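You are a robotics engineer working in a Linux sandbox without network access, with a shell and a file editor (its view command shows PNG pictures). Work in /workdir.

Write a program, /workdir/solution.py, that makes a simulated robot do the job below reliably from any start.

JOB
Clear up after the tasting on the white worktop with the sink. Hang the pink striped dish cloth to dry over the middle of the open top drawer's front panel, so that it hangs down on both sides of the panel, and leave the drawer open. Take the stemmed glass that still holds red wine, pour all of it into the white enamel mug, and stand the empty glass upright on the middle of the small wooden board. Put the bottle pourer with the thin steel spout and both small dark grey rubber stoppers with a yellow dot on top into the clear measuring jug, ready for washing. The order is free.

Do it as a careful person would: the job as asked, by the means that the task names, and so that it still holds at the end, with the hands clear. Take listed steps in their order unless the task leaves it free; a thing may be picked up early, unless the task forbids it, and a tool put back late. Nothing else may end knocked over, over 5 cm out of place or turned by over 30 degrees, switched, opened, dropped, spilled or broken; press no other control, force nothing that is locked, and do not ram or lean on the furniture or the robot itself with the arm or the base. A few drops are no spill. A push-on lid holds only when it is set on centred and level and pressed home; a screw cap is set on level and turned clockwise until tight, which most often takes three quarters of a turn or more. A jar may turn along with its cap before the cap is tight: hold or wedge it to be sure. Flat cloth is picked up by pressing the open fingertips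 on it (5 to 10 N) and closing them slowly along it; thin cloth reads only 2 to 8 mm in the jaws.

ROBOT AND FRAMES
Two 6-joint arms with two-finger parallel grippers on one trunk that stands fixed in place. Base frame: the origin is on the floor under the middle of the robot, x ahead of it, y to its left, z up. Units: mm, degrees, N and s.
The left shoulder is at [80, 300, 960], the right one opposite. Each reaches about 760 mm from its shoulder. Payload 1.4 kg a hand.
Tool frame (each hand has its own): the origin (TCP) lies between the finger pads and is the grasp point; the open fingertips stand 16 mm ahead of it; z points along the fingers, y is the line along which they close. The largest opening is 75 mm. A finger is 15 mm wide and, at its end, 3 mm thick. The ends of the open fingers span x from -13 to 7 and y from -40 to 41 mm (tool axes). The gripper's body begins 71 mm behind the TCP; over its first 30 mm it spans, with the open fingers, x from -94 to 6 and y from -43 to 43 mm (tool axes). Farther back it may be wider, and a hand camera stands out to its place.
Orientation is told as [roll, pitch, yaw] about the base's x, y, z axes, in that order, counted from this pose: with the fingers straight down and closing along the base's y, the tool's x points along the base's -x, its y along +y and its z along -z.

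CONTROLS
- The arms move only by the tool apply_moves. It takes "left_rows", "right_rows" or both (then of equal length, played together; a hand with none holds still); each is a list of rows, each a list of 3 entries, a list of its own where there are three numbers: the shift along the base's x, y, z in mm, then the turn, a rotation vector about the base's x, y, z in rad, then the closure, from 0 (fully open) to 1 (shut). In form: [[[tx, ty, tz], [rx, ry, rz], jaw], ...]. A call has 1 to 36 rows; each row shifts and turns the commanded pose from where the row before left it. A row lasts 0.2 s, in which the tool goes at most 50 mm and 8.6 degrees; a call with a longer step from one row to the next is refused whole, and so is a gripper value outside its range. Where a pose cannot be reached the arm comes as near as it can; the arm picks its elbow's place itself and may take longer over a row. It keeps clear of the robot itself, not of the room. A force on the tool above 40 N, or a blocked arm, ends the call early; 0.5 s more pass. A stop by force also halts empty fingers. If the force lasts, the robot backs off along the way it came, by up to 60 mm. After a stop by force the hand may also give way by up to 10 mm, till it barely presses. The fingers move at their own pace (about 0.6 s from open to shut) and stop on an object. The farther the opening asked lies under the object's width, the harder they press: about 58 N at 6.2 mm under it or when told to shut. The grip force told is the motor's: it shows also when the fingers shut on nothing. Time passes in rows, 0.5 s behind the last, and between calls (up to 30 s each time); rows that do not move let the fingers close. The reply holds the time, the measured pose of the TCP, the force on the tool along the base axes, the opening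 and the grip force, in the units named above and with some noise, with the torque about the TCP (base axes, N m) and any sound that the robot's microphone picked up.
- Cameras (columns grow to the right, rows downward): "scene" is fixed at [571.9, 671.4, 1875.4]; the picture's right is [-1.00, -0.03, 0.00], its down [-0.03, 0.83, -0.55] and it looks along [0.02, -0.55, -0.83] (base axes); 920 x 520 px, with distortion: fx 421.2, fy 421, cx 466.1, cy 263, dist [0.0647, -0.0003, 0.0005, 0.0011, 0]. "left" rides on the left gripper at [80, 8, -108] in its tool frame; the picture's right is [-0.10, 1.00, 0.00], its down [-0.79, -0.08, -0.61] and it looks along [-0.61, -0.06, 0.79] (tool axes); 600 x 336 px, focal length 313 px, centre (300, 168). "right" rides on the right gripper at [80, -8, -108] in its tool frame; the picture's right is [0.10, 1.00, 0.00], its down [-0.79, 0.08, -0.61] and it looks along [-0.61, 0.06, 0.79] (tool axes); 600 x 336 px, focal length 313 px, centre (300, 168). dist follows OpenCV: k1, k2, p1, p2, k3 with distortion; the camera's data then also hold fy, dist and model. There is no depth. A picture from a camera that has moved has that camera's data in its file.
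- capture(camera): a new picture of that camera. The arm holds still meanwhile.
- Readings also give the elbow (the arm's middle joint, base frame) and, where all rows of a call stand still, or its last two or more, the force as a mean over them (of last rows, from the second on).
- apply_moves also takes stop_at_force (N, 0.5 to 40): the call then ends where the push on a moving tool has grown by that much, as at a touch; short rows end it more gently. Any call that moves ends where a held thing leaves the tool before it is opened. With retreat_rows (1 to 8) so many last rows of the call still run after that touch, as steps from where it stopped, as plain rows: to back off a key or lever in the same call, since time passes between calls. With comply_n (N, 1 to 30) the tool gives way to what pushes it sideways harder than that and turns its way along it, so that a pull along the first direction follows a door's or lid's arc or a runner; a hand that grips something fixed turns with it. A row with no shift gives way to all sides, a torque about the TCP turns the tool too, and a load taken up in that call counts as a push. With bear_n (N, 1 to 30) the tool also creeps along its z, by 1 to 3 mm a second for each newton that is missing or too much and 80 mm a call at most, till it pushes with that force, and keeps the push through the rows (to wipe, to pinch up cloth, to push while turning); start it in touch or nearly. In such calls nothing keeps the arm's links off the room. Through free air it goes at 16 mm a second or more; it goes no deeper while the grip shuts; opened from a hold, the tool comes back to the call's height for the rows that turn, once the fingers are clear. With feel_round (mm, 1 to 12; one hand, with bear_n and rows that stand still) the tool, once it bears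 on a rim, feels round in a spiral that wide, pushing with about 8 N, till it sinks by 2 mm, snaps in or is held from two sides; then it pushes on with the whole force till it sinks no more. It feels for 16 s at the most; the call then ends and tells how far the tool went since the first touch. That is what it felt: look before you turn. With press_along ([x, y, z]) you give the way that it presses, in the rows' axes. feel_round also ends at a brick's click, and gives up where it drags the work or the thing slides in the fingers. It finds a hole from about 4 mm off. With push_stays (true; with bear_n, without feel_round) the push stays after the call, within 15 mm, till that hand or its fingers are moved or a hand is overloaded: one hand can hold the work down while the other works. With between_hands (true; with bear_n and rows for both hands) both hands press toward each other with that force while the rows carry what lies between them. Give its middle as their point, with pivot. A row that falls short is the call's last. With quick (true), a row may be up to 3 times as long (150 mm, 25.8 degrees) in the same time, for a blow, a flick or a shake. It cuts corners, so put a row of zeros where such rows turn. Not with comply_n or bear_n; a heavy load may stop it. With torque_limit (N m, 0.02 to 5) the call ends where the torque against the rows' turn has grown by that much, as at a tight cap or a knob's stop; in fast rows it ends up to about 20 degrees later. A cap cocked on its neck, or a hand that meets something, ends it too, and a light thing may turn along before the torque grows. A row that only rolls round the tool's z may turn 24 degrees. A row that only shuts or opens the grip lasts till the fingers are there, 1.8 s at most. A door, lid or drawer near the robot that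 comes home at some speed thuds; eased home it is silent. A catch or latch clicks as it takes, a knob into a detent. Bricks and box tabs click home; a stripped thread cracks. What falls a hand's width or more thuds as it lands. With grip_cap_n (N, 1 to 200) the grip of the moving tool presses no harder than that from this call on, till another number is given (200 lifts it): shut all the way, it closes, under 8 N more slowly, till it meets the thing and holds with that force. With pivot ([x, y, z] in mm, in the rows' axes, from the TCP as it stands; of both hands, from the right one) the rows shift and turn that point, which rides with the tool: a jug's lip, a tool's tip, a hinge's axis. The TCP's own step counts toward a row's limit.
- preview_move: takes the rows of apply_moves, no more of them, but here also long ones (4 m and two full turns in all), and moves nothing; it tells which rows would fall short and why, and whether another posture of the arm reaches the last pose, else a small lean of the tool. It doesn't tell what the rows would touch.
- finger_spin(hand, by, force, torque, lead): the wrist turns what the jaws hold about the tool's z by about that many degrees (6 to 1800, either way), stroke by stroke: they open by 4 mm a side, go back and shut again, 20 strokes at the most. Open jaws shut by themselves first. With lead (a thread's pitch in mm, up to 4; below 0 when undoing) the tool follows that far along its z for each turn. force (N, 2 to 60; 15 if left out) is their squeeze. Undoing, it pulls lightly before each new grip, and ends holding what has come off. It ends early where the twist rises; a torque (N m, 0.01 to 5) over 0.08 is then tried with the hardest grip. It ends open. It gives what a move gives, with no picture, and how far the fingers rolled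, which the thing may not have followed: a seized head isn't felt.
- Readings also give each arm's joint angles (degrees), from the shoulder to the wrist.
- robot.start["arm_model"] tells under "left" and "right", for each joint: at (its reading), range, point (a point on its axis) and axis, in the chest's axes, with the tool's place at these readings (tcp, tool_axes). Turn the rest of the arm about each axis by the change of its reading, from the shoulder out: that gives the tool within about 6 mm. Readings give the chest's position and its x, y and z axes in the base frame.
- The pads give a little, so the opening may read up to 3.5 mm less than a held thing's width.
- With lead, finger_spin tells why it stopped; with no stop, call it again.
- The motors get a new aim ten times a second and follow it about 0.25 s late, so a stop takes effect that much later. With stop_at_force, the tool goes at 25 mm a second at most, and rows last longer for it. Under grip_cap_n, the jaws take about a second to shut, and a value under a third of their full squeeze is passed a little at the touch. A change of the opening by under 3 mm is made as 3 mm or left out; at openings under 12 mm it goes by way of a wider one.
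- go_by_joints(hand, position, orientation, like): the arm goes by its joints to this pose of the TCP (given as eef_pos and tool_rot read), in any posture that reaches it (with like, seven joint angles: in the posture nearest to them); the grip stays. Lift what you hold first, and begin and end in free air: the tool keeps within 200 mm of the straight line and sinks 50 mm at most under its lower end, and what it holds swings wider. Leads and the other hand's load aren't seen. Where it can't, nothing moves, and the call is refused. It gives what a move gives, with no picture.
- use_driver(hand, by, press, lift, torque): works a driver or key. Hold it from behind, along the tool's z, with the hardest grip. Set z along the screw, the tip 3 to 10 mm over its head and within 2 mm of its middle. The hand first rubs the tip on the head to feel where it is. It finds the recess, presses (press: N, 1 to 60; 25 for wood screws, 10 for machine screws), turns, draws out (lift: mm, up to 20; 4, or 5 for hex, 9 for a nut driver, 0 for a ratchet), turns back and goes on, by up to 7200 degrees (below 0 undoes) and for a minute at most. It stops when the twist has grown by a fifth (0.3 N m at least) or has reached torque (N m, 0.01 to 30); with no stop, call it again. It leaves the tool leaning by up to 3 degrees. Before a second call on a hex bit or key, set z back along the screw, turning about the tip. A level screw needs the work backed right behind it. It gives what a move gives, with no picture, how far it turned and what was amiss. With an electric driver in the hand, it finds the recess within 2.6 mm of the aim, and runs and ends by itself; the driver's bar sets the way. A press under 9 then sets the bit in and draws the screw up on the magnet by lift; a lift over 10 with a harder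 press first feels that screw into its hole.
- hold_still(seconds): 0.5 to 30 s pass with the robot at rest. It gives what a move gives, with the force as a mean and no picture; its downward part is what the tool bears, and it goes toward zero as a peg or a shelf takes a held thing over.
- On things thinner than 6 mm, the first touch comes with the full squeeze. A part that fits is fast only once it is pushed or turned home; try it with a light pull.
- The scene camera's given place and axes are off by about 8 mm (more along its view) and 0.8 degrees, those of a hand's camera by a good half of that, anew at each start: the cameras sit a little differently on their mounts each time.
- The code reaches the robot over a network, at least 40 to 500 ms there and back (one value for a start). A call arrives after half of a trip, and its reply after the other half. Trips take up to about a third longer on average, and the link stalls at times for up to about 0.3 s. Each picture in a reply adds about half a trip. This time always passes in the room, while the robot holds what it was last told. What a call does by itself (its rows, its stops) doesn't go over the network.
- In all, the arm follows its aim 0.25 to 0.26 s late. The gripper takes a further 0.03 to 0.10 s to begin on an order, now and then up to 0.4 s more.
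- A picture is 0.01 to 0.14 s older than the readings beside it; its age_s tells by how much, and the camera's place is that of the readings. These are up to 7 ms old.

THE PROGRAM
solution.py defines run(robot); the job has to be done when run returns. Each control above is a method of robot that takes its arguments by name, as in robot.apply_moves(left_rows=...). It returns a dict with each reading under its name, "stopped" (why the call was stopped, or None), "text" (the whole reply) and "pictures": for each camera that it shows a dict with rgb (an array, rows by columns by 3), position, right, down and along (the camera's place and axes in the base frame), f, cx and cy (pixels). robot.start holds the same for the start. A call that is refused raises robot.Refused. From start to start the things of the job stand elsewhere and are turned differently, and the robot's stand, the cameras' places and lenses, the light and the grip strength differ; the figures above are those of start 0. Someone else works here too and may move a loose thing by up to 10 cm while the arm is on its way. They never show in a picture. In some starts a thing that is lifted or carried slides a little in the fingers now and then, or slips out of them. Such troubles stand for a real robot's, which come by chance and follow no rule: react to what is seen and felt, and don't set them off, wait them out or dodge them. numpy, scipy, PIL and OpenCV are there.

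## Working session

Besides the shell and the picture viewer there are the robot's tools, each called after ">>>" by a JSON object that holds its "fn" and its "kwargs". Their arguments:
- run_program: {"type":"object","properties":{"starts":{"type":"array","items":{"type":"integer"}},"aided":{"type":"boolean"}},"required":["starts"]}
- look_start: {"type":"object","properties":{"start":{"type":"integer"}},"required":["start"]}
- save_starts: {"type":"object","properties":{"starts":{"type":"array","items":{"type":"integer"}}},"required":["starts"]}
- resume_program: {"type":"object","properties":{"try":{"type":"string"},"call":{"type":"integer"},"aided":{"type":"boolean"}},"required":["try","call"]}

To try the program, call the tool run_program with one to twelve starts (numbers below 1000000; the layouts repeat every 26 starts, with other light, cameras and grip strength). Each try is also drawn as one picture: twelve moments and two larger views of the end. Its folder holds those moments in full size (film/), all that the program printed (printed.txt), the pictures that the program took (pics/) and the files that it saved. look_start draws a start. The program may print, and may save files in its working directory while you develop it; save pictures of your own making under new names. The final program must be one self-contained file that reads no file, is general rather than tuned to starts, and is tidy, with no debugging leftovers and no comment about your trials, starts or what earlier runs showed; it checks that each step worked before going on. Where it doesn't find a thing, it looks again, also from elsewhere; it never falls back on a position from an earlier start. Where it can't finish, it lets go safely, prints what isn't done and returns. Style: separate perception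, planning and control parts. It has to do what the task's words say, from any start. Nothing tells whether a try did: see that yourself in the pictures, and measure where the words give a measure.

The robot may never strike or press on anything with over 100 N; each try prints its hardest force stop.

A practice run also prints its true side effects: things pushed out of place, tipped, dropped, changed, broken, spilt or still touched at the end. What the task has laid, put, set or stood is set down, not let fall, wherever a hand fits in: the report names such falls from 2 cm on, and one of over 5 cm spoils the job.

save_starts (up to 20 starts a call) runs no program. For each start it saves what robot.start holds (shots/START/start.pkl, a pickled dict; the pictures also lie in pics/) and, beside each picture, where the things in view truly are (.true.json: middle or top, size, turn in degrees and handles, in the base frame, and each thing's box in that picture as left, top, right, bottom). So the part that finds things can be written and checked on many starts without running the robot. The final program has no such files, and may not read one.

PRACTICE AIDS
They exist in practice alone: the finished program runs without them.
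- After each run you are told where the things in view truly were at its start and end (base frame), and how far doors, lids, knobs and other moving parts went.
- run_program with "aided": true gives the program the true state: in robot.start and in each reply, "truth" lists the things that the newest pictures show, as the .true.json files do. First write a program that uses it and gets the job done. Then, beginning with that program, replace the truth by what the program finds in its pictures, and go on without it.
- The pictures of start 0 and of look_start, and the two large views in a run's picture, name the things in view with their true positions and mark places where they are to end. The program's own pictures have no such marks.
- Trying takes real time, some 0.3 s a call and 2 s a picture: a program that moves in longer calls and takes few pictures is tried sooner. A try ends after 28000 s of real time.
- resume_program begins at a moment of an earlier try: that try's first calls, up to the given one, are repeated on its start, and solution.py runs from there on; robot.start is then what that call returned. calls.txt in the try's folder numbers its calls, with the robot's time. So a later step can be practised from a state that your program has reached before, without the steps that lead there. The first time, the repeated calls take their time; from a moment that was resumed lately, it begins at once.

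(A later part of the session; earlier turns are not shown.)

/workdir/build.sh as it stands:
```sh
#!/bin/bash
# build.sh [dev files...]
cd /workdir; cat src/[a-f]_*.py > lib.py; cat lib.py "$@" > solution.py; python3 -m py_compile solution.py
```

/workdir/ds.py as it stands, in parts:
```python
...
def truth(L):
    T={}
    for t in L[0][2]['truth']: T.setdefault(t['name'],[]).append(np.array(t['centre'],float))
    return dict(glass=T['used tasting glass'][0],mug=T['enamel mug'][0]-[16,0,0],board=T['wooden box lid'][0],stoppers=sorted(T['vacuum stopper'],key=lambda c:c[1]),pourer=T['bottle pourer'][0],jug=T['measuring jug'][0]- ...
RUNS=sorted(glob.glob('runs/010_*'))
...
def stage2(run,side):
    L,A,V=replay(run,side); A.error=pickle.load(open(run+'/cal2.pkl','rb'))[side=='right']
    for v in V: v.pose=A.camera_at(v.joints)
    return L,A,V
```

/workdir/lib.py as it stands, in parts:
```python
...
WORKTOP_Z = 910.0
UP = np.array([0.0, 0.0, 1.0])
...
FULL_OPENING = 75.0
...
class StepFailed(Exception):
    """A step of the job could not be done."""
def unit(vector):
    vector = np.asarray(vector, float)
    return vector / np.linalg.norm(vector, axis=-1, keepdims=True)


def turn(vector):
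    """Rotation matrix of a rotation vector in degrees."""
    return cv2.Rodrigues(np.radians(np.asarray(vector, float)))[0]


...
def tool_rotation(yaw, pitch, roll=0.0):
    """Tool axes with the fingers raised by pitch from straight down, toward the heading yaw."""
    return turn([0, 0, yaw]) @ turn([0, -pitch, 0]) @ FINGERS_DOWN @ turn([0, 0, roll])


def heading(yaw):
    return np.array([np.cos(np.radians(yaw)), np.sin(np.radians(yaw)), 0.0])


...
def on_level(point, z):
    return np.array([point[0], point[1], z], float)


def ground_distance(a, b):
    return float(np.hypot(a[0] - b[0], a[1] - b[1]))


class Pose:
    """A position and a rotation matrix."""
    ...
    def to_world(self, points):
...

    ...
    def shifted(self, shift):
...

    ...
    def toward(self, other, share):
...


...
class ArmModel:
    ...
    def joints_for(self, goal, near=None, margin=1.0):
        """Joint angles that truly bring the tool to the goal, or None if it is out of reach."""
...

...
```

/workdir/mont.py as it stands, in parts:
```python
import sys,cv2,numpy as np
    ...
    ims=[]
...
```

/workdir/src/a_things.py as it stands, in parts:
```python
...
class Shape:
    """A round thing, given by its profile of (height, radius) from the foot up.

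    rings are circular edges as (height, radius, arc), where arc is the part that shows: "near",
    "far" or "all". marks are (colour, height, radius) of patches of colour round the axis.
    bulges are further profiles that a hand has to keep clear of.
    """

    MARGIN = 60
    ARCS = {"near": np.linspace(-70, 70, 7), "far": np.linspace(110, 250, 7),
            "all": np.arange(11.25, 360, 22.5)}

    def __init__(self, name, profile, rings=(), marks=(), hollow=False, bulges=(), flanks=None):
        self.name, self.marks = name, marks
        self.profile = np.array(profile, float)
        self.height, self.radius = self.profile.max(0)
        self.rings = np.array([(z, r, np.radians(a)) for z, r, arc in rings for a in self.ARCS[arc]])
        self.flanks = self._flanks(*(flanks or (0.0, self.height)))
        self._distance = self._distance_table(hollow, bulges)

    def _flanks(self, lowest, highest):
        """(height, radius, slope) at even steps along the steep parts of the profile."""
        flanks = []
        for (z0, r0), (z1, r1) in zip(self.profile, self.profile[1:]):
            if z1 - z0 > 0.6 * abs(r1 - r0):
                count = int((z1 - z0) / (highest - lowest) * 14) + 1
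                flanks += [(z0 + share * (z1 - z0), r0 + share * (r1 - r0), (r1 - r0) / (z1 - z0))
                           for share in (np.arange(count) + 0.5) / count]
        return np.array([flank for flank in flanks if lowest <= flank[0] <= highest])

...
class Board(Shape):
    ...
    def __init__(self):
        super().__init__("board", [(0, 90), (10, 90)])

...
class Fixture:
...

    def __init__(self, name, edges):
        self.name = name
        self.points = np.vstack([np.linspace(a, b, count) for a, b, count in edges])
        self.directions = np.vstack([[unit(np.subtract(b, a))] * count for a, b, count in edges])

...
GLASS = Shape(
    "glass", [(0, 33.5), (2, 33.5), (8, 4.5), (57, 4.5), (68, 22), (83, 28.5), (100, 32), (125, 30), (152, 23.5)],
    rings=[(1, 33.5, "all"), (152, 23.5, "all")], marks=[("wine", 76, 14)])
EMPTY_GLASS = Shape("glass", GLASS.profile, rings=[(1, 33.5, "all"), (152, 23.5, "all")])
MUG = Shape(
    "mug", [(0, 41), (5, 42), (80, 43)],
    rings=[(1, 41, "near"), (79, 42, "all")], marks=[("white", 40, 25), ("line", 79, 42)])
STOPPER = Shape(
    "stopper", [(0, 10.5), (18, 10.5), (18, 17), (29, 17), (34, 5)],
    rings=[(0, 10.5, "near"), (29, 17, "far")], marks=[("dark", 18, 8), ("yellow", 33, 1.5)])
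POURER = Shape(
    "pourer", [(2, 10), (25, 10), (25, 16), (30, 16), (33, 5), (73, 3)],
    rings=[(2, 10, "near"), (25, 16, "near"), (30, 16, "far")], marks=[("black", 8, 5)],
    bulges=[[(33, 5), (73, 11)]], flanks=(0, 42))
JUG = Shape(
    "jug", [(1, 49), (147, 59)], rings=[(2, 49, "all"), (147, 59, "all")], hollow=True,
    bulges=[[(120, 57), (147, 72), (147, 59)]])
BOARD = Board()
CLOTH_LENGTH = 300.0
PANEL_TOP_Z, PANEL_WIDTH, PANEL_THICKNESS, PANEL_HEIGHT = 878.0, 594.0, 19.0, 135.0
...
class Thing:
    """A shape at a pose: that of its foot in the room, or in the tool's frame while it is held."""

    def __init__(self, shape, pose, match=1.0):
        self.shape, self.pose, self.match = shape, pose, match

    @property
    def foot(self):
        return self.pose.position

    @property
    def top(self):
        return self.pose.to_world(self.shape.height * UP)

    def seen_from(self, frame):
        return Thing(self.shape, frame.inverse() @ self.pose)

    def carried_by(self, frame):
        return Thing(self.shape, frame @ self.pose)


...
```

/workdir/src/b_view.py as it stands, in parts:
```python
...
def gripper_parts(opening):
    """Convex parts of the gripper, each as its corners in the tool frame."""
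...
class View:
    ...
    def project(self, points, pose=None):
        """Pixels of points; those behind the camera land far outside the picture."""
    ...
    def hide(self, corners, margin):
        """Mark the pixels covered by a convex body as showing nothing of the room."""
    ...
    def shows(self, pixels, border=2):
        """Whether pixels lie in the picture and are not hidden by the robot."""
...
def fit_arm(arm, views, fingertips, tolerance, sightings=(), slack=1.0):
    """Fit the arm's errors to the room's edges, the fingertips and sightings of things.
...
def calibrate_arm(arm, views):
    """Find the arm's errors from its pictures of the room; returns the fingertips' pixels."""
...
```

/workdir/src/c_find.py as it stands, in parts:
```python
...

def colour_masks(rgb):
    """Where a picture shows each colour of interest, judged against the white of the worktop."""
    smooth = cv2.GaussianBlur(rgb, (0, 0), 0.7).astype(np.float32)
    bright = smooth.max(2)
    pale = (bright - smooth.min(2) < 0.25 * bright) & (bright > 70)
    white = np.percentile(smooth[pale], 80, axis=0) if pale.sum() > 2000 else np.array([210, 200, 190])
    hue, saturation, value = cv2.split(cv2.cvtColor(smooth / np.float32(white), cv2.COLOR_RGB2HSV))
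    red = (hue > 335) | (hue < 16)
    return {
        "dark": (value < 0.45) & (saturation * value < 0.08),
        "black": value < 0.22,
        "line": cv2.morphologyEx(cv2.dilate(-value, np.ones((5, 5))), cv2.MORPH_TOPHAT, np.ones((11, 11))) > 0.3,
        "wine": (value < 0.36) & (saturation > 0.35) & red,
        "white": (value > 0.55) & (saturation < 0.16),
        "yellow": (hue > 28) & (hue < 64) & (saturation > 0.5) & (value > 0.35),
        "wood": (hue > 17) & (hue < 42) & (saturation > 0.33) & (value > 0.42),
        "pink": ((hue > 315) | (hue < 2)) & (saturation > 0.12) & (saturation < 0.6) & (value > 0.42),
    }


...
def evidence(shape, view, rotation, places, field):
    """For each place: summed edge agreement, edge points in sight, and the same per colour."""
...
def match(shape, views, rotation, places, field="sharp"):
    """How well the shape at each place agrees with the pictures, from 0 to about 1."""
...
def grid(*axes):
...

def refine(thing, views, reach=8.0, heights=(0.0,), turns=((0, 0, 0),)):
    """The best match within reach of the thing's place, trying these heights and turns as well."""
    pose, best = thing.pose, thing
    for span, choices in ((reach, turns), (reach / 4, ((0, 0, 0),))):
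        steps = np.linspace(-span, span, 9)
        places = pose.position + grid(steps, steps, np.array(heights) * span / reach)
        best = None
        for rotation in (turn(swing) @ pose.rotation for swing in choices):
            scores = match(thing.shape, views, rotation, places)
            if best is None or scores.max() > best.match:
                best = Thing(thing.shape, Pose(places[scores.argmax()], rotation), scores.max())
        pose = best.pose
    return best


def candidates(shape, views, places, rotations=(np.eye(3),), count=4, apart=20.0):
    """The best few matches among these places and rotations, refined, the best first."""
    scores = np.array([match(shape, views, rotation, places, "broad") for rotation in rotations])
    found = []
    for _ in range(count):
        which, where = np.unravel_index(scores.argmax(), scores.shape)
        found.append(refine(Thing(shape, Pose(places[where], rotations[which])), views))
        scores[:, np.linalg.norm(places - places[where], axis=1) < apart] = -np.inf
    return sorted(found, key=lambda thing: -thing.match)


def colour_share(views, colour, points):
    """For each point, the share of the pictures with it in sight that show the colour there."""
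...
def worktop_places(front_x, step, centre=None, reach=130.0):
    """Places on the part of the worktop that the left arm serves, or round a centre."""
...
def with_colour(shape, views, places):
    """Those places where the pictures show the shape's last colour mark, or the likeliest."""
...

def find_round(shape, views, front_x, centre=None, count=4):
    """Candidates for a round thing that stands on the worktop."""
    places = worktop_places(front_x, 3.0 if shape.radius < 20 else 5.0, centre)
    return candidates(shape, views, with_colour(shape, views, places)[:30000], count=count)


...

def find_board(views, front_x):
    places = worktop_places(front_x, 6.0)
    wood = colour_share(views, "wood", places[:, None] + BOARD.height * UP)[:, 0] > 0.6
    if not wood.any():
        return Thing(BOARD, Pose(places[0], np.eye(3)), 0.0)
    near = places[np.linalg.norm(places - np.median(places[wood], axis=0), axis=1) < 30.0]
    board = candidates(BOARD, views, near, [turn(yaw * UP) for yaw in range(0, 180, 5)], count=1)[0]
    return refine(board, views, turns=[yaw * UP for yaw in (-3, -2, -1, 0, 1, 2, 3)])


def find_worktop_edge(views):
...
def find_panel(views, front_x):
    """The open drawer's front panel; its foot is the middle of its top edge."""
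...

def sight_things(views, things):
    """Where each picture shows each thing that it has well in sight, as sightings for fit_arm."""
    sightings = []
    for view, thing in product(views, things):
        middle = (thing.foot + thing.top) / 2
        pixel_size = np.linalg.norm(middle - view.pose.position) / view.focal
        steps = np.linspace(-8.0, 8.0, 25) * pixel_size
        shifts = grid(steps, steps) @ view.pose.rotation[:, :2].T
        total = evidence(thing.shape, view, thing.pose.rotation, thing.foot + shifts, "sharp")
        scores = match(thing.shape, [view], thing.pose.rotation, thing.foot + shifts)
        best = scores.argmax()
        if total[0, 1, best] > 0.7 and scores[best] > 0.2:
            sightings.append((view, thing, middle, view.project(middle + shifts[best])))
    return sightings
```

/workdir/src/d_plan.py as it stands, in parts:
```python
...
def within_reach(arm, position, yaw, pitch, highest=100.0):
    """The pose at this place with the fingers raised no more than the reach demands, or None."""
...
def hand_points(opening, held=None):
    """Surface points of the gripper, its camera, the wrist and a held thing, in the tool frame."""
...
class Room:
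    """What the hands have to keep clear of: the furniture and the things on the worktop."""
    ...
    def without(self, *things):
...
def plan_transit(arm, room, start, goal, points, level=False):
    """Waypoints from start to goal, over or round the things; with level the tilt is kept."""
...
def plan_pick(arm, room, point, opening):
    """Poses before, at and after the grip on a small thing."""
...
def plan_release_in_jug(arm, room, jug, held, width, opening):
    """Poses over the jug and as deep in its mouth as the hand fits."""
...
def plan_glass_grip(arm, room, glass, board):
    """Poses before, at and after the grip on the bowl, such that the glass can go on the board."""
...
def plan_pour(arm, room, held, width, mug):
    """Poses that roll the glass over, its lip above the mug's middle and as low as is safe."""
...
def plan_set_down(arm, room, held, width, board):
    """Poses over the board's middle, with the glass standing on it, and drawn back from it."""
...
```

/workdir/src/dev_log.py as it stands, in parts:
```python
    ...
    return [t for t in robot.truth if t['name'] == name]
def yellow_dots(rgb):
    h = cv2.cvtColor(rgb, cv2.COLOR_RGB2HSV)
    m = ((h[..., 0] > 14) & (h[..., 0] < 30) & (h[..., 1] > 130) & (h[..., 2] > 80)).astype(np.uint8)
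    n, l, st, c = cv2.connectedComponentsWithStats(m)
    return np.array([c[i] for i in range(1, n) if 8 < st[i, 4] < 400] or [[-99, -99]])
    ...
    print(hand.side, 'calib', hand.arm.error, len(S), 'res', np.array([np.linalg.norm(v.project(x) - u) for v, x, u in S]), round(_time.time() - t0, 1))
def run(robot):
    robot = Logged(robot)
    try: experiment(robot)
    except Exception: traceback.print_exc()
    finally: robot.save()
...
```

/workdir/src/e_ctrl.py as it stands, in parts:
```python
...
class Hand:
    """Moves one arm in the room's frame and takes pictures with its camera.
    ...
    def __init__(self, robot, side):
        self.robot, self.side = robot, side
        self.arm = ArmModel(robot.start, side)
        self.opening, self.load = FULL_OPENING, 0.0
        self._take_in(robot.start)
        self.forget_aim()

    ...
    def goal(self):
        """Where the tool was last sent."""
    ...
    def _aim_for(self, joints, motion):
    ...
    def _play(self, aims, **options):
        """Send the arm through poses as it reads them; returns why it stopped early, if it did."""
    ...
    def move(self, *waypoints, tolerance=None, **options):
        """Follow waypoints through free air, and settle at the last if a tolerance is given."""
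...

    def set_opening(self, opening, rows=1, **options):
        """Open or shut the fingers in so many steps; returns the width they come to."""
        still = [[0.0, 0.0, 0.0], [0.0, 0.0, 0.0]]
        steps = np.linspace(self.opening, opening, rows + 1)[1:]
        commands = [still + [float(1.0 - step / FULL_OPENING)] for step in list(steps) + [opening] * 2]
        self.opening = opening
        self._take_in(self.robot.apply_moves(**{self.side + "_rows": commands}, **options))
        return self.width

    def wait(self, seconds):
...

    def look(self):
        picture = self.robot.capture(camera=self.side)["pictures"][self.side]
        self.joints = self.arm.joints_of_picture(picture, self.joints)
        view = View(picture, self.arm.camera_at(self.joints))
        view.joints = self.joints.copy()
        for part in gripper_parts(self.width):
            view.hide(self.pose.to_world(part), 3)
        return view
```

View /workdir/v/a.png

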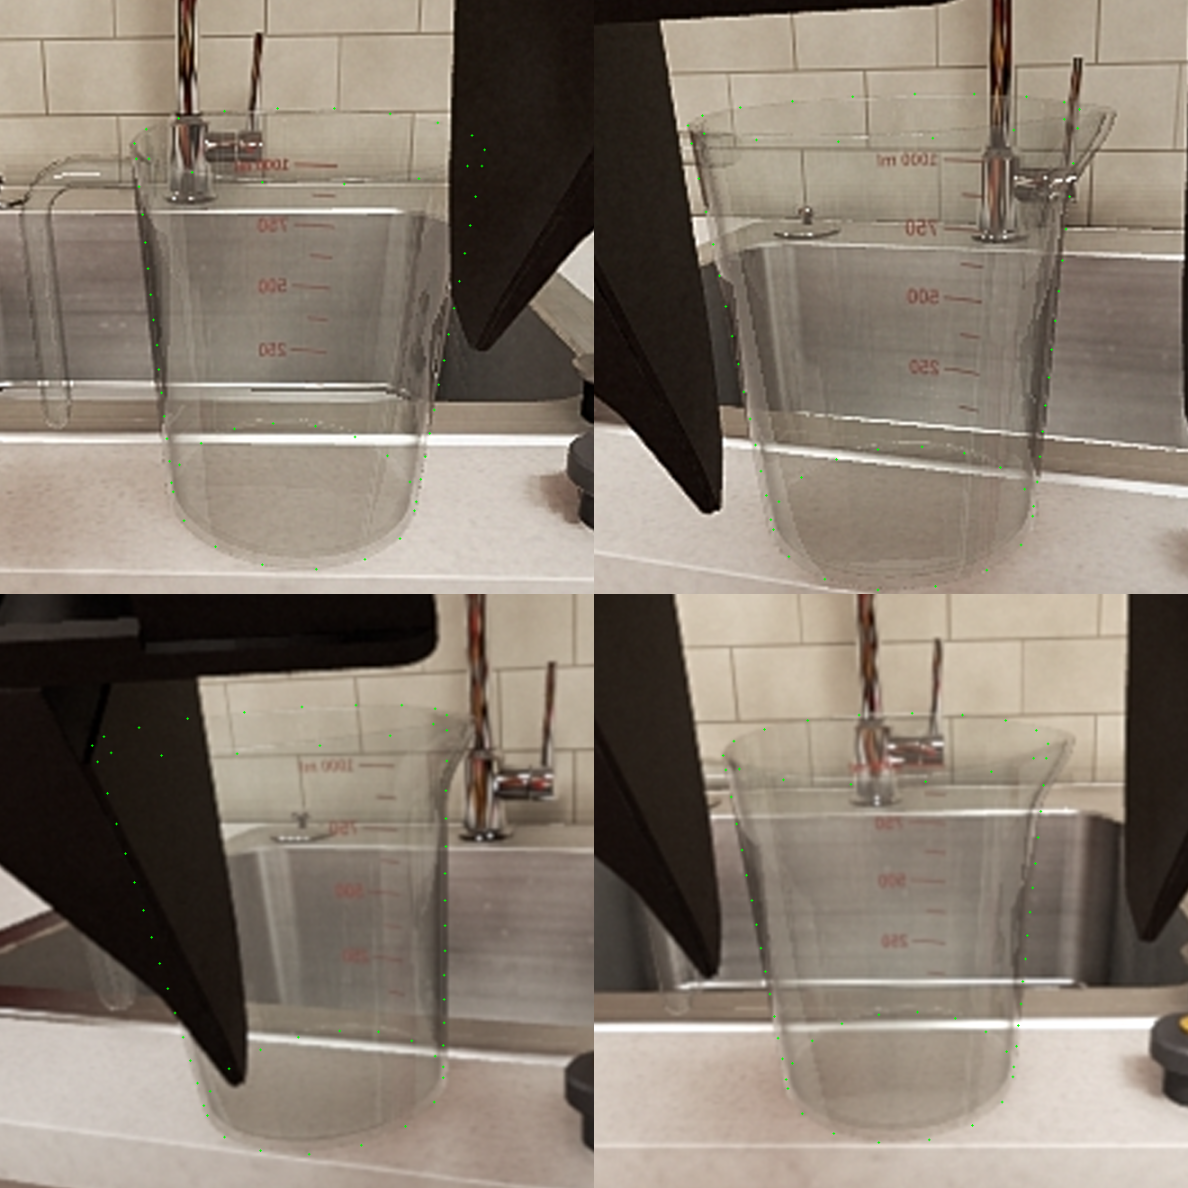

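```bash
cd /workdir; python3 - <<'E'
s=open('src/a_things.py').read()
s=s.replace('''    ARCS = {"near": np.linspace(-70, 70, 7), "far": np.linspace(110, 250, 7),
            "all": np.arange(11.25, 360, 22.5)}''','''    ARCS = {"near": np.linspace(-70, 70, 9), "far": np.linspace(110, 250, 9), "all": np.arange(7.5, 360, 15)}''')
s=s.replace("(highest - lowest) * 14) + 1","(highest - lowest) * 20) + 1")
s=s.replace('''    "jug", [(1, 49), (147, 59)], rings=[(2, 49, "all"), (147, 59, "all")], hollow=True,
    bulges=[[(120, 57), (147, 72), (147, 59)]])''','''    "jug", [(1, 49), (146, 60)], rings=[(1, 49, "all"), (146, 60, "all")], hollow=True,
    bulges=[[(120, 57), (146, 72), (146, 57)]])''')
s=s.replace('marks=[("black", 8, 5)]','marks=[("light", 31, 9), ("black", 8, 5)]')
s=s.replace('''    def __init__(self, name, profile, rings=(), marks=(), hollow=False, bulges=(), flanks=None):
        self.name, self.marks = name, marks''','''    def __init__(self, name, profile, least_match, rings=(), marks=(), hollow=False, bulges=(), flanks=None):
        self.name, self.least_match, self.marks = name, least_match, marks''')
s=s.replace('''    bulges are further profiles''','''    least_match is the match with the pictures from which it counts as seen.
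    bulges are further profiles''')
s=s.replace('[(0, 90), (10, 90)])','[(0, 90), (10, 90)], 0.2)')
s=s.replace('(152, 23.5)],\n','(152, 23.5)], 0.07,\n').replace('GLASS.profile, rings','GLASS.profile, 0.07, rings')
s=s.replace('(80, 43)],\n','(80, 43)], 0.07,\n').replace('(34, 5)],\n','(34, 5)], 0.15,\n').replace('(73, 3)],\n    rings','(73, 3)], 0.15,\n    rings').replace('(146, 60)], rings','(146, 60)], 0.12, rings')
s=s.replace('''    def __init__(self, name, edges):
        self.name = name
''','''    def __init__(self, name, edges):
        self.name, self.least_match, self.height = name, 0.15, 0.0
''')
s=s.replace('''    def seen_from(self, frame):''','''    @property
    def middle(self):
        return self.pose.to_world(self.shape.height / 2 * UP)

    @property
    def is_seen(self):
        return self.match >= self.shape.least_match

    def seen_from(self, frame):''')
open('src/a_things.py','w').write(s)

s=open('src/c_find.py').read()
s=s.replace('''        "black": value < 0.22,''','''        "black": value < 0.22,
        "light": value > 0.42,''')
i=s.index('def refine'); j=s.index('def candidates')
s=s[:i]+'''def refine(thing, views, reach=8.0, turns=((0, 0, 0),)):
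    """The best match within reach of the thing's place, trying these turns about its middle too."""
    best = Thing(thing.shape, thing.pose, -1.0)
    for span in (reach, reach / 3):
        steps, middle = np.linspace(-span, span, 9), best.middle
        for rotation in (turn(swing) @ thing.pose.rotation for swing in turns):
            foot = on_level(middle - rotation[:, 2] * thing.shape.height / 2, thing.foot[2])
            places = foot + grid(steps, steps, [0.0])
            scores = match(thing.shape, views, rotation, places)
            if scores.max() > best.match:
                best = Thing(thing.shape, Pose(places[scores.argmax()], rotation), scores.max())
    return best


def sight(view, thing, reach=8.0):
    """The thing, shifted across the line of sight to where one picture shows it."""
    line = unit(thing.middle - view.pose.position)
    sideways = unit(np.cross(line, view.pose.rotation[:, 1]))
    steps = np.linspace(-reach, reach, 29)
    places = thing.foot + grid(steps, steps) @ [sideways, np.cross(line, sideways)]
    scores = match(thing.shape, [view], thing.pose.rotation, places)
    return Thing(thing.shape, Pose(places[scores.argmax()], thing.pose.rotation), scores.max())


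def share_in_sight(view, thing):
    return evidence(thing.shape, view, thing.pose.rotation, thing.foot[None], "sharp")[0, 1, 0]


def sight_things(views, things):
    """Where each picture shows each thing that it has well in sight, as sightings for fit_arm."""
    pairs = [(view, thing, sight(view, thing)) for view, thing in product(views, things)
             if share_in_sight(view, thing) > 0.7]
    return [(view, thing, thing.middle, view.project(seen.middle))
            for view, thing, seen in pairs if seen.match > 0.18]


'''+s[j:s.index('def sight_things')].rstrip()+'\n'
i=s.index('def find_round'); j=s.index('def find_board')
s=s[:i]+'''def find_round(shape, views, front_x, taken=(), centre=None):
    """The best match for a round thing that stands on the worktop, clear of the things taken."""
    places = with_colour(shape, views, worktop_places(front_x, 3.0 if shape.radius < 20 else 5.0, centre))
    for other in taken:
        places = places[np.linalg.norm(places[:, :2] - other.foot[:2], axis=1) > 0.8 * (shape.radius + other.shape.radius)]
    if len(places) == 0:
        return Thing(shape, Pose(np.zeros(3), np.eye(3)), 0.0)
    found = candidates(shape, views, places[:30000])[0]
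    return refine(found, views, 5.0, JUG_LEANS) if shape is JUG else found


'''+s[j:]
s=s.replace('''def colour_masks''','''JUG_LEANS = [(x, y, 0) for x in (-1.2, 0, 1.2) for y in (-2.4, -1.2, 0, 1.2)]


def colour_masks''',1)
s+='''

def find_things(views, front_x, shapes):
    """Those of the shapes that the pictures show on the worktop."""
    things = []
    for shape in shapes:
        if shape is BOARD:
            thing = find_board(views, front_x)
        else:
            thing = find_round(shape, views, front_x, [t for t in things if t.shape is not BOARD])
        if thing.is_seen:
            things.append(thing)
    return things


class Cloth:
    """The part of the cloth that lies on the worktop, as the points that it covers."""

    STEP, HEM = 4.0, 8.0

    def __init__(self, views, front_x):
        xs, ys = np.arange(front_x + 2.0, front_x + 440.0, self.STEP), np.arange(-560.0, 160.0, self.STEP)
        self.grid = grid(xs, ys, [WORKTOP_Z + 1.0]).reshape(len(xs), len(ys), 3)
        count, labels, sizes, _ = cv2.connectedComponentsWithStats(self._cover(views))
        self.mask = labels == (1 + sizes[1:, cv2.CC_STAT_AREA].argmax() if count > 1 else -1)
        self.points = self.grid[self.mask]
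        self.share = len(self.points) * self.STEP ** 2 / CLOTH_LENGTH ** 2

    def _cover(self, views):
        pink = (colour_share(views, "pink", self.grid) > 0.5).astype(np.uint8)
        pink = cv2.morphologyEx(pink, cv2.MORPH_OPEN, np.ones((2, 2)))
        return cv2.morphologyEx(pink, cv2.MORPH_CLOSE, np.ones((9, 9)), borderType=cv2.BORDER_CONSTANT, borderValue=0)

    def is_still_there(self, view):
        """Whether a near picture shows it where it was found."""
        near = view.shows(view.project(self.grid)) & (np.linalg.norm(self.grid - view.pose.position, axis=2) < 330)
        core = cv2.erode(self.mask.astype(np.uint8), np.ones((7, 7))) > 0
        around = cv2.dilate(self.mask.astype(np.uint8), np.ones((7, 7))) > 0
        pink = colour_share([view], "pink", self.grid) > 0.5
        return pink[near & core].sum() > 0.5 * (near & core).sum() and pink[near & ~around].sum() < 0.06 * pink[near].sum()

    def front_edge(self):
        """The middle of its edge toward the robot, the heading into it from there, and its length that way."""
        centre, size, angle = cv2.minAreaRect(self.points[:, :2].astype(np.float32))
        quarters = round(angle / 90.0)
        yaw, length = angle - 90.0 * quarters, size[quarters % 2]
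        return on_level(centre, WORKTOP_Z) - heading(yaw) * length / 2, yaw, length + self.HEM


def hanging_cloth(view, panel):
    """How far the cloth hangs down the panel's front, and how far its middle is from the panel's."""
    drops, sides = np.arange(6.0, 260.0, 4.0), np.arange(-300.0, 300.0, 4.0)
    points = panel + grid(-drops, sides, [0.0])[:, ::-1].reshape(len(drops), len(sides), 3)
    points[..., 0] -= np.minimum(12.0 + 0.55 * drops, 55.0)[:, None]
    pink = colour_share([view], "pink", points) > 0.5
    rows, columns = np.nonzero(pink & (pink.sum(1) > 10)[:, None])
    if len(rows) < 100:
        return 0.0, 0.0
    return float(drops[rows.max()]), float(np.mean(np.percentile(sides[columns], (2, 98))))


def colour_in(views, colour, thing, heights, radius):
    """The share of a disc round a thing's axis, at these heights, that shows the colour."""
    steps = np.linspace(-radius, radius, 9)
    points = grid(steps, steps, heights)
    points = thing.pose.to_world(points[np.hypot(points[:, 0], points[:, 1]) <= radius])
    return float(colour_share(views, colour, points[None]).mean())
'''
open('src/c_find.py','w').write(s)

s=open('src/d_plan.py').read()
s+='''

def plan_hang(arm, cloth, front_x, panel):
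    """The pose that pinches the cloth's front edge, and those that draw it half way over the panel."""
    edge, yaw, length = cloth.front_edge()
    inset = max(22.0, (front_x + 24.0 - edge[0]) / heading(yaw)[0])
    place = edge + inset * heading(yaw)
    pinch = within_reach(arm, place + 17.0 * UP, np.clip(yaw, -25.0, 25.0), 32.0, 56.0)
    if pinch is None:
        raise StepFailed("the cloth is out of reach")
    pull = np.clip(length - inset - 140.0, 70.0, 135.0)
    rim = panel - [PANEL_THICKNESS / 2, 0, 0]
    way = [(on_level([front_x - 10.0, (place[1] + panel[1]) / 2], WORKTOP_Z + 45.0), 36.0),
           (rim + [-30.0, 0.0, 75.0], 36.0)]
    way += [(rim + pull * np.array([-np.cos(angle), 0.0, np.sin(angle)]) + [-8.0, 0.0, 12.0], pitch)
            for angle, pitch in zip(np.radians([20.0, -10.0, -42.0]), (36.0, 40.0, 45.0))]
    return pinch, [within_reach(arm, place, 0.0, pitch) for place, pitch in way]
'''
open('src/d_plan.py','w').write(s)

s=open('src/e_ctrl.py').read()
s=s.replace('''        self.opening, self.load = FULL_OPENING, 0.0
''','''        self.opening, self.load, self.held = FULL_OPENING, 0.0, None
''')
s=s.replace('''    def set_opening''','''    def travel(self, goal, room, level=False, **options):
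        """Go to a pose by a way that keeps the hand and what it holds clear of the room."""
        points = hand_points(max(self.width, self.opening), self.held)
        self.move(*plan_transit(self.arm, room, self.goal, goal, points, level), **options)

    def set_opening''')
s=s.replace('''    def look(self):
''','''    def look(self, other=None):
        """A picture of this hand's camera, with this gripper and the other hand's masked out."""
''')
s=s.replace('''        for part in gripper_parts(self.width):
            view.hide(self.pose.to_world(part), 3)
''','''        for hand in filter(None, (self, other)):
            for part in gripper_parts(hand.width):
                view.hide(hand.pose.to_world(part), 3)
''')
open('src/e_ctrl.py','w').write(s)
E
cat > src/f_job.py <<'E'


# ======================================================================================
# The job
# ======================================================================================

def look_poses(*places):
    return [Pose(place[:3], tool_rotation(*place[3:])) for place in places]


LEFT_LOOKS = look_poses((400, 300, 1090, 0, 28), (440, 440, 1070, 8, 36), (470, 350, 1030, 22, 34),
                        (490, 280, 990, 0, 40), (480, 200, 1060, -8, 40), (450, 80, 1050, -14, 38),
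                        (470, 230, 1010, -10, 66))
LEFT_SECOND_LOOKS = look_poses((450, 130, 1080, 15, 40), (450, 370, 1090, -18, 40), (440, 520, 1060, -5, 40),
                               (430, 420, 1080, 28, 38))
RIGHT_LOOKS = look_poses((360, -260, 1000, 0, 12), (350, -200, 1090, 8, 26), (490, -220, 1040, 8, 34),
                         (420, -80, 1080, 30, 34), (500, -150, 1060, 42, 42))
RIGHT_SECOND_LOOKS = look_poses((440, -330, 1070, 0, 34), (370, -150, 1010, -8, 14), (450, -120, 1070, -5, 36))
SMALL_PARTS = (STOPPER, STOPPER, POURER)
ATTEMPTS = 4


class Job:
    """Runs the steps, keeps track of where the things are, and checks what each step did."""

    def __init__(self, robot):
        self.robot = robot
        self.left, self.right = Hand(robot, "left"), Hand(robot, "right")
        self.room = None
        self.to_collect = list(SMALL_PARTS)
        self.glass_shape = GLASS

    # ---- looking round ----

    def look_from(self, hand, poses):
        views = []
        for pose in poses:
            if views or self.room is None:
                hand.move(pose, speed=40.0, swing=8.0)
            else:
                hand.travel(pose, self.room)
            views.append(hand.look())
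        return views

    def get_bearings(self):
        """Calibrate both arms on the room and the things, and find the furniture."""
        for hand in (self.left, self.right):
            hand.move(Pose(hand.pose.position + [-12.0, 0.0, 115.0], tool_rotation(0, 12)))
        left_views = self.look_from(self.left, LEFT_LOOKS)
        self.left.move(LEFT_LOOKS[0])
        right_views = self.look_from(self.right, RIGHT_LOOKS)
        landmarks = None
        for hand, views, slack in ((self.left, left_views, 10.0), (self.right, right_views, 1.5)):
            fingertips = calibrate_arm(hand.arm, views)
            if landmarks is None:
                landmarks = find_things(views, find_worktop_edge(views), (GLASS, MUG, BOARD) + SMALL_PARTS)
            fit_arm(hand.arm, views, fingertips, 0.4, sight_things(views, landmarks), slack)
            landmarks = [refine(thing, views) for thing in landmarks] if hand is self.left else landmarks
        front_x = find_worktop_edge(left_views)
        self.room = Room(front_x, None, landmarks + find_things(left_views, front_x, (JUG,)))
        panel = find_panel(right_views, front_x)
        if not panel.is_seen:
            panel = find_panel(right_views + self.look_from(self.right, RIGHT_SECOND_LOOKS), front_x)
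        self.room.panel = panel.foot if panel.is_seen else None

    def survey(self):
        """Find the things on the worktop anew, looking from further places if one is missing."""
        shapes = [JUG, self.glass_shape, MUG, BOARD] + self.to_collect
        views = []
        for poses in (LEFT_LOOKS[::-1], LEFT_SECOND_LOOKS):
            views += self.look_from(self.left, poses)
            self.room.things = find_things(views, self.room.front_x, shapes)
            if len(self.room.things) == len(shapes):
                break
        return views

    def thing(self, shape):
        """The thing of this shape that stands farthest from the jug's side."""
        found = [thing for thing in self.room.things if thing.shape is shape]
        if not found:
            raise StepFailed(f"the {shape.name} was not found")
        return min(found, key=lambda thing: thing.foot[1])

    def update(self, old, new):
        self.room.things = [thing for thing in self.room.things if thing is not old] + ([new] if new else [])
        return new

    def confirm(self, thing, view):
        """The shift from where a thing was found to where a near picture shows it."""
        seen = sight(view, thing)
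        shift = seen.foot - thing.foot
        if not seen.is_seen or np.linalg.norm(shift) > 7.5:
            raise StepFailed(f"the {thing.shape.name} is no longer where it was found")
        return shift

    def watch(self, shape):
        """Check with the right hand's camera where the mug or the board is now."""
        thing, views = self.thing(shape), [self.right.look(self.left)]
        seen = refine(thing, views)
        if seen.is_seen and ground_distance(seen.foot, thing.foot) < 6.0:
            return thing
        for pose in RIGHT_LOOKS[-2:]:
            self.right.move(pose)
            views.append(self.right.look(self.left))
        found = find_things(views, self.room.front_x, [shape])
        return self.update(thing, found[0]) if found else thing

    # ---- the cloth ----

    def cloth_hangs(self):
        drop, aside = hanging_cloth(self.look_from(self.right, RIGHT_LOOKS[:1])[0], self.room.panel)
        return 90.0 < drop < 215.0 and abs(aside) < 50.0

    def hang_cloth(self):
        hand, room = self.right, self.room
        if room.panel is None:
            raise StepFailed("the drawer was not found")
        views = self.look_from(hand, RIGHT_LOOKS[3:0:-1])
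        cloth = Cloth(views, room.front_x)
        if cloth.share < 0.6:
            cloth = Cloth(views + self.look_from(hand, RIGHT_SECOND_LOOKS), room.front_x)
        if cloth.share < 0.05:
            raise StepFailed("the cloth was not found on the worktop")
        pinch, way = plan_hang(hand.arm, cloth, room.front_x, room.panel)
        hand.opening = 45.0
        hand.travel(pinch.shifted([-15.0, 0.0, 45.0]), room)
        if not cloth.is_still_there(hand.look()):
            raise StepFailed("the cloth is no longer where it was found")
        hand.move(pinch.shifted(18.0 * UP), speed=10.0, tolerance=2.5)
        hand.move(pinch.shifted(-3.0 * UP), speed=5.0)
        hand.press(6.5)
        width = hand.set_opening(0.0, rows=12)
        hand.press(0.0)
        hand.move(pinch.shifted([-8.0, 0.0, 22.0]), speed=8.0, load=0.4)
        if min(width, hand.width) < 0.8:
            raise StepFailed("the fingers shut on nothing")
        hand.move(*way, speed=10.0)
        hand.load = 0.0
        hand.set_opening(60.0, rows=3)
        hand.move(hand.goal.shifted([-45.0, 0.0, 25.0]), Pose(way[-1].position + [-50, 0, 170], tool_rotation(0, 20)),
                  speed=15.0)
        hand.opening = FULL_OPENING
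        if not self.cloth_hangs():
            raise StepFailed("the cloth does not hang over the middle of the panel")

    # ---- the glass ----

    def take_glass(self):
        hand, glass = self.left, self.thing(self.glass_shape)
        before, grip, lifted = plan_glass_grip(hand.arm, self.room, glass, self.thing(BOARD))
        hand.opening = FULL_OPENING
        hand.travel(before, self.room, tolerance=2.0)
        shift = self.confirm(glass, hand.look())
        hand.move(before.toward(grip, 0.45).shifted(shift), speed=10.0, tolerance=2.0)
        shift = self.confirm(glass, hand.look())
        hand.move(grip.shifted(shift), speed=8.0, tolerance=2.0)
        if not 56.0 < hand.set_opening(0.0, grip_cap_n=20) < 68.0:
            raise StepFailed("the fingers did not close on the glass's bowl")
        hand.held = Thing(glass.shape, glass.pose.shifted(shift)).seen_from(hand.pose)
        self.update(glass, None)
        hand.move(lifted.shifted(shift), speed=8.0, load=2.0, tolerance=3.0)

    def pour(self):
        hand = self.left
        for _ in range(ATTEMPTS):
            mug = self.thing(MUG)
            poses = plan_pour(hand.arm, self.room, hand.held, hand.width, mug)
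            hand.travel(poses[0], self.room, level=True, speed=12.0, swing=4.0, tolerance=3.0)
            if self.watch(MUG) is mug:
                break
        hand.move(*poses[1:3], speed=8.0, swing=3.0, tolerance=3.0)
        for pose in poses[3:]:
            hand.move(pose, speed=8.0, swing=2.0, load=max(1.3, hand.load - 0.15))
            hand.wait(0.8)
        hand.wait(3.0)
        hand.move(*poses[-2::-1], speed=12.0, swing=4.0)

    def set_glass_on_board(self):
        hand = self.left
        for _ in range(ATTEMPTS):
            board = self.thing(BOARD)
            over, down, back = plan_set_down(hand.arm, self.room, hand.held, hand.width, board)
            hand.travel(over, self.room, level=True, speed=15.0, swing=4.0, tolerance=2.0)
            if self.watch(BOARD) is board:
                break
        hand.move(down.shifted(-2.0 * UP), speed=4.0)
        hand.press(0.3)
        self.update(None, hand.held.carried_by(down))
        hand.held, hand.load = None, 0.0
        hand.set_opening(FULL_OPENING, rows=4)
        hand.move(back, speed=10.0)

    def empty_glass(self):
        hand = self.left
        self.right.travel(RIGHT_LOOKS[-1], self.room)
        if hand.held is None:
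            self.take_glass()
        if hand.held.shape is GLASS:
            self.pour()
            self.glass_shape = hand.held.shape = EMPTY_GLASS
        self.set_glass_on_board()

    # ---- the small parts ----

    def collect(self, shape):
        hand, part, jug = self.left, self.thing(shape), self.thing(JUG)
        grip_point = part.pose.to_world((25.0 if shape is STOPPER else 29.0) * UP)
        before, grip, lifted = plan_pick(hand.arm, self.room.without(part), grip_point, 52.0)
        hand.opening = 52.0
        hand.travel(before, self.room, tolerance=2.0)
        shift = self.confirm(part, hand.look())
        hand.move(grip.shifted(shift), speed=8.0, tolerance=2.0)
        if not 15.0 < hand.set_opening(0.0, grip_cap_n=20) < 38.0:
            raise StepFailed(f"the fingers did not close on the {shape.name}")
        hand.held = Thing(shape, part.pose.shifted(shift)).seen_from(hand.pose)
        self.update(part, None)
        hand.move(lifted.shifted(shift), speed=8.0, load=0.2)
        over, inside = plan_release_in_jug(hand.arm, self.room, jug, hand.held, hand.width, 41.0)
        hand.travel(over, self.room, speed=20.0, tolerance=2.5)
        hand.look()
        hand.move(over.toward(inside, 0.7), speed=8.0, tolerance=2.5)
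        hand.move(inside, speed=5.0)
        hand.look()
        hand.held, hand.load = None, 0.0
        hand.set_opening(41.0, rows=2)
        hand.wait(0.5)
        hand.move(over, speed=10.0)
        self.to_collect.remove(shape)
        hand.opening = FULL_OPENING
        self.look_from(hand, LEFT_LOOKS[1:3])
E
python3 - <<'E'
s=open('/workdir/src/e_ctrl.py').read()
s=s.replace('''    def set_opening''','''    def press(self, force):
        """Bear down with about this force (N) where the tool stands."""
        loads = np.linspace(self.load, -force, 2 + int(abs(self.load + force) / 0.8))
        aims = []
        for self.load in loads[1:]:
            aims.append(self._aim_for(self.goal_joints, np.zeros(6)))
        self._play(aims + aims[-1:] * 2)

    def set_opening''')
open('/workdir/src/e_ctrl.py','w').write(s)
s=open('/workdir/src/dev_log.py').read()
i=s.index('def yellow_dots'); j=s.index('def run(robot)')
open('/workdir/src/dev_log.py','w').write(s[:i]+s[j:])
E
cat > x4.py <<'E'
def spy(owner, name, show):
    f = getattr(owner, name) if not isinstance(owner, dict) else owner[name]
    def g(*a, **k):
        r = f(*a, **k); print('  #%d' % len(ROBOT.log), name, show(r, *a)); return r
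    if isinstance(owner, dict): owner[name] = g
    else: setattr(owner, name, g)
def th(t): return f'{t.shape.name}{t.foot.round()}{t.match:.2f}'
def experiment(robot):
    global ROBOT; ROBOT = robot
    G = globals(); J = Job(robot)
    J.get_bearings(); print(J.room.front_x, J.room.panel, *map(th, J.room.things), J.thing(JUG).top)
    robot.log[0][2]['cal'] = (J.left.arm.error, J.right.arm.error)
    spy(G, 'sight', lambda r, v, t, *a: f'{t.shape.name} {r.foot - t.foot} {r.match:.2f}')
    spy(G, 'hanging_cloth', lambda r, *a: r)
    spy(Hand, 'set_opening', lambda r, h, *a: f'{r} err {h.pose.position - h.goal.position}')
    spy(Job, 'watch', lambda r, *a: th(r))
    for step in (J.hang_cloth, J.empty_glass, J.survey, lambda: J.collect(STOPPER), lambda: J.collect(STOPPER), lambda: J.collect(POURER)):
        try: step()
        except StepFailed as e:
            print('FAILED', e)
            if step != J.hang_cloth: break
        if step == J.survey: print(*map(th, J.room.things), J.thing(JUG).top)
E
./build.sh src/dev_log.py x4.py; cat > t2.py <<'E'
from ds import *
for run in RUNS[:6]:
    L,A,V=stage2(run,'left'); _,B,W=stage2(run,'right'); T=truth(L); t0=time.time()
    fx=find_worktop_edge(V); th=find_things(V,fx,[JUG,GLASS,MUG,BOARD,STOPPER,STOPPER,POURER]); c=Cloth(W[1:4],fx)
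    print(run[-3:],*[f'{t.shape.name}{t.match:.2f}' for t in th],th[0].top-T['jug'],round(c.share,2),c.front_edge(),T['cloth'],c.is_still_there(W[2]),round(time.time()-t0),'2nd pourer %.2f'%find_round(POURER,V,fx,th[:3]+th[4:]).match)
p,w=plan_hang(B,c,fx,np.array([472,-209,878])); print(p.position,[x.position for x in w])
for P in LEFT_SECOND_LOOKS: print(A.joints_for(P))
for P in RIGHT_SECOND_LOOKS: print(B.joints_for(P))
E
python3 t2.py
```

```text
110 jug0.22 glass0.13 mug0.17 board0.44 stopper0.38 stopper0.37 pourer0.29 [ 1.   2.6 72. ] 0.93 (array([ 595., -248.,  910.]), 0.0, 292.0) [ 721. -249.  911.] True 8 2nd pourer 0.04
112 jug0.23 glass0.16 mug0.14 board0.41 stopper0.41 stopper0.37 pourer0.29 [-2.4  1.8 71.9] 0.91 (array([ 594., -198.,  910.]), 0.0, 292.0) [ 721. -199.  911.] True 7 2nd pourer 0.04
115 jug0.21 glass0.15 mug0.16 board0.44 stopper0.39 stopper0.39 pourer0.29 [-0.2 -1.6 72. ] 0.79 (array([ 595., -248.,  910.]), 0.0, 288.0) [ 721. -249.  911.] True 8 2nd pourer 0.04
116 jug0.22 glass0.17 mug0.17 board0.41 stopper0.41 stopper0.37 pourer0.28 [-0.9 -1.3 72. ] 0.88 (array([ 594., -198.,  910.]), 0.0, 284.0) [ 721. -199.  911.] True 8 2nd pourer 0.03
119 jug0.21 glass0.15 mug0.12 board0.43 stopper0.38 stopper0.36 pourer0.30 [ 5.9  2.2 72. ] 0.85 (array([ 601., -198.,  910.]), 0.0, 292.0) [ 721. -199.  911.] True 8 2nd pourer 0.04
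124 jug0.22 glass0.16 mug0.14 board0.40 stopper0.40 stopper0.38 pourer0.29 [-2.1 -2.  71.9] 0.85 (array([ 595., -196.,  910.]), 0.0, 288.0) [ 721. -199.  911.] True 8 2nd pourer 0.03
[ 617. -196.  927.] [array([ 567. , -202.5,  955. ]), array([ 432.5, -209. ,  953. ]), array([ 336.1, -209. ,  933.1]), array([ 330.4, -209. ,  868.1]), array([ 360.9, -209. ,  805.7])]
[ 29.6  20.6  62.4  70.  116.3  33.3]
[-15.3  10.7  73.5  64.5  68.8 -30.6]
[-35.1  20.2  68.1  62.7  65.  -36.6]
[-15.1   7.   80.1  59.5  97.4   6.4]
[-4.8  5.4 81.7 59.4 88.1 -3.9]
[25.9 14.2 80.6 74.  98.8 33. ]
[ 29.7  18.2  65.9  65.2 110.4  29.3]
```

```bash
cd /workdir; python3 - <<'E'
s=open('src/c_find.py').read()
s=s.replace("np.arange(front_x + 2.0, front_x + 440.0, self.STEP)","np.arange(front_x - 22.0, front_x + 440.0, self.STEP)")
s=s.replace('''        pink = (colour_share(views, "pink", self.grid) > 0.5).astype(np.uint8)
        pink = cv2.morphologyEx(pink, cv2.MORPH_OPEN, np.ones((2, 2)))
        return cv2.morphologyEx(pink, cv2.MORPH_CLOSE, np.ones((9, 9)), borderType=cv2.BORDER_CONSTANT, borderValue=0)
''','''        pink = (colour_share(views, "pink", self.grid) > 0.5) & (self.grid[..., 0] > front_x)
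        pink = cv2.medianBlur(pink.astype(np.uint8), 3)
        return cv2.morphologyEx(pink, cv2.MORPH_CLOSE, np.ones((9, 9)))
''').replace("self._cover(views))","self._cover(views, front_x))").replace("def _cover(self, views)","def _cover(self, views, front_x)")
s=s.replace("STEP, HEM = 4.0, 8.0","STEP = 4.0").replace("yaw, length + self.HEM","yaw, length")
open('src/c_find.py','w').write(s)
E
./build.sh src/dev_log.py x4.py; cat > t2.py <<'E'
from ds import *
for run in RUNS[:6]:
    _,B,W=stage2(run,'right'); fx=find_worktop_edge(W); c=Cloth(W[1:4],fx)
    print(run[-3:],round(c.share,2),c.front_edge(),c.is_still_there(W[2]))
p,w=plan_hang(B,c,fx,np.array([472,-209,878])); print(p.position,[x.position for x in w])
E
python3 t2.py
```

```text
110 0.95 (array([ 580.9, -248.9,  910. ]), -0.8814010620117188, 294.5497131347656) True
112 0.93 (array([ 580.2, -195.9,  910. ]), -1.7357025146484375, 293.0776062011719) True
115 0.81 (array([ 579.4, -248.9,  910. ]), -0.9240493774414062, 295.4454650878906) True
116 0.9 (array([ 577.7, -198.9,  910. ]), -0.9093780517578125, 286.9479675292969) True
119 0.88 (array([ 585.5, -198.9,  910. ]), -0.9093780517578125, 295.89923095703125) True
124 0.87 (array([ 581.4, -196.9,  910. ]), -0.895172119140625, 290.46453857421875) True
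[ 603.4 -197.3  927. ] [array([ 568. , -203.1,  955. ]), array([ 432.5, -209. ,  953. ]), array([ 333.8, -209. ,  933.9]), array([ 328. , -209. ,  867.7]), array([ 359., -209.,  804.])]
```

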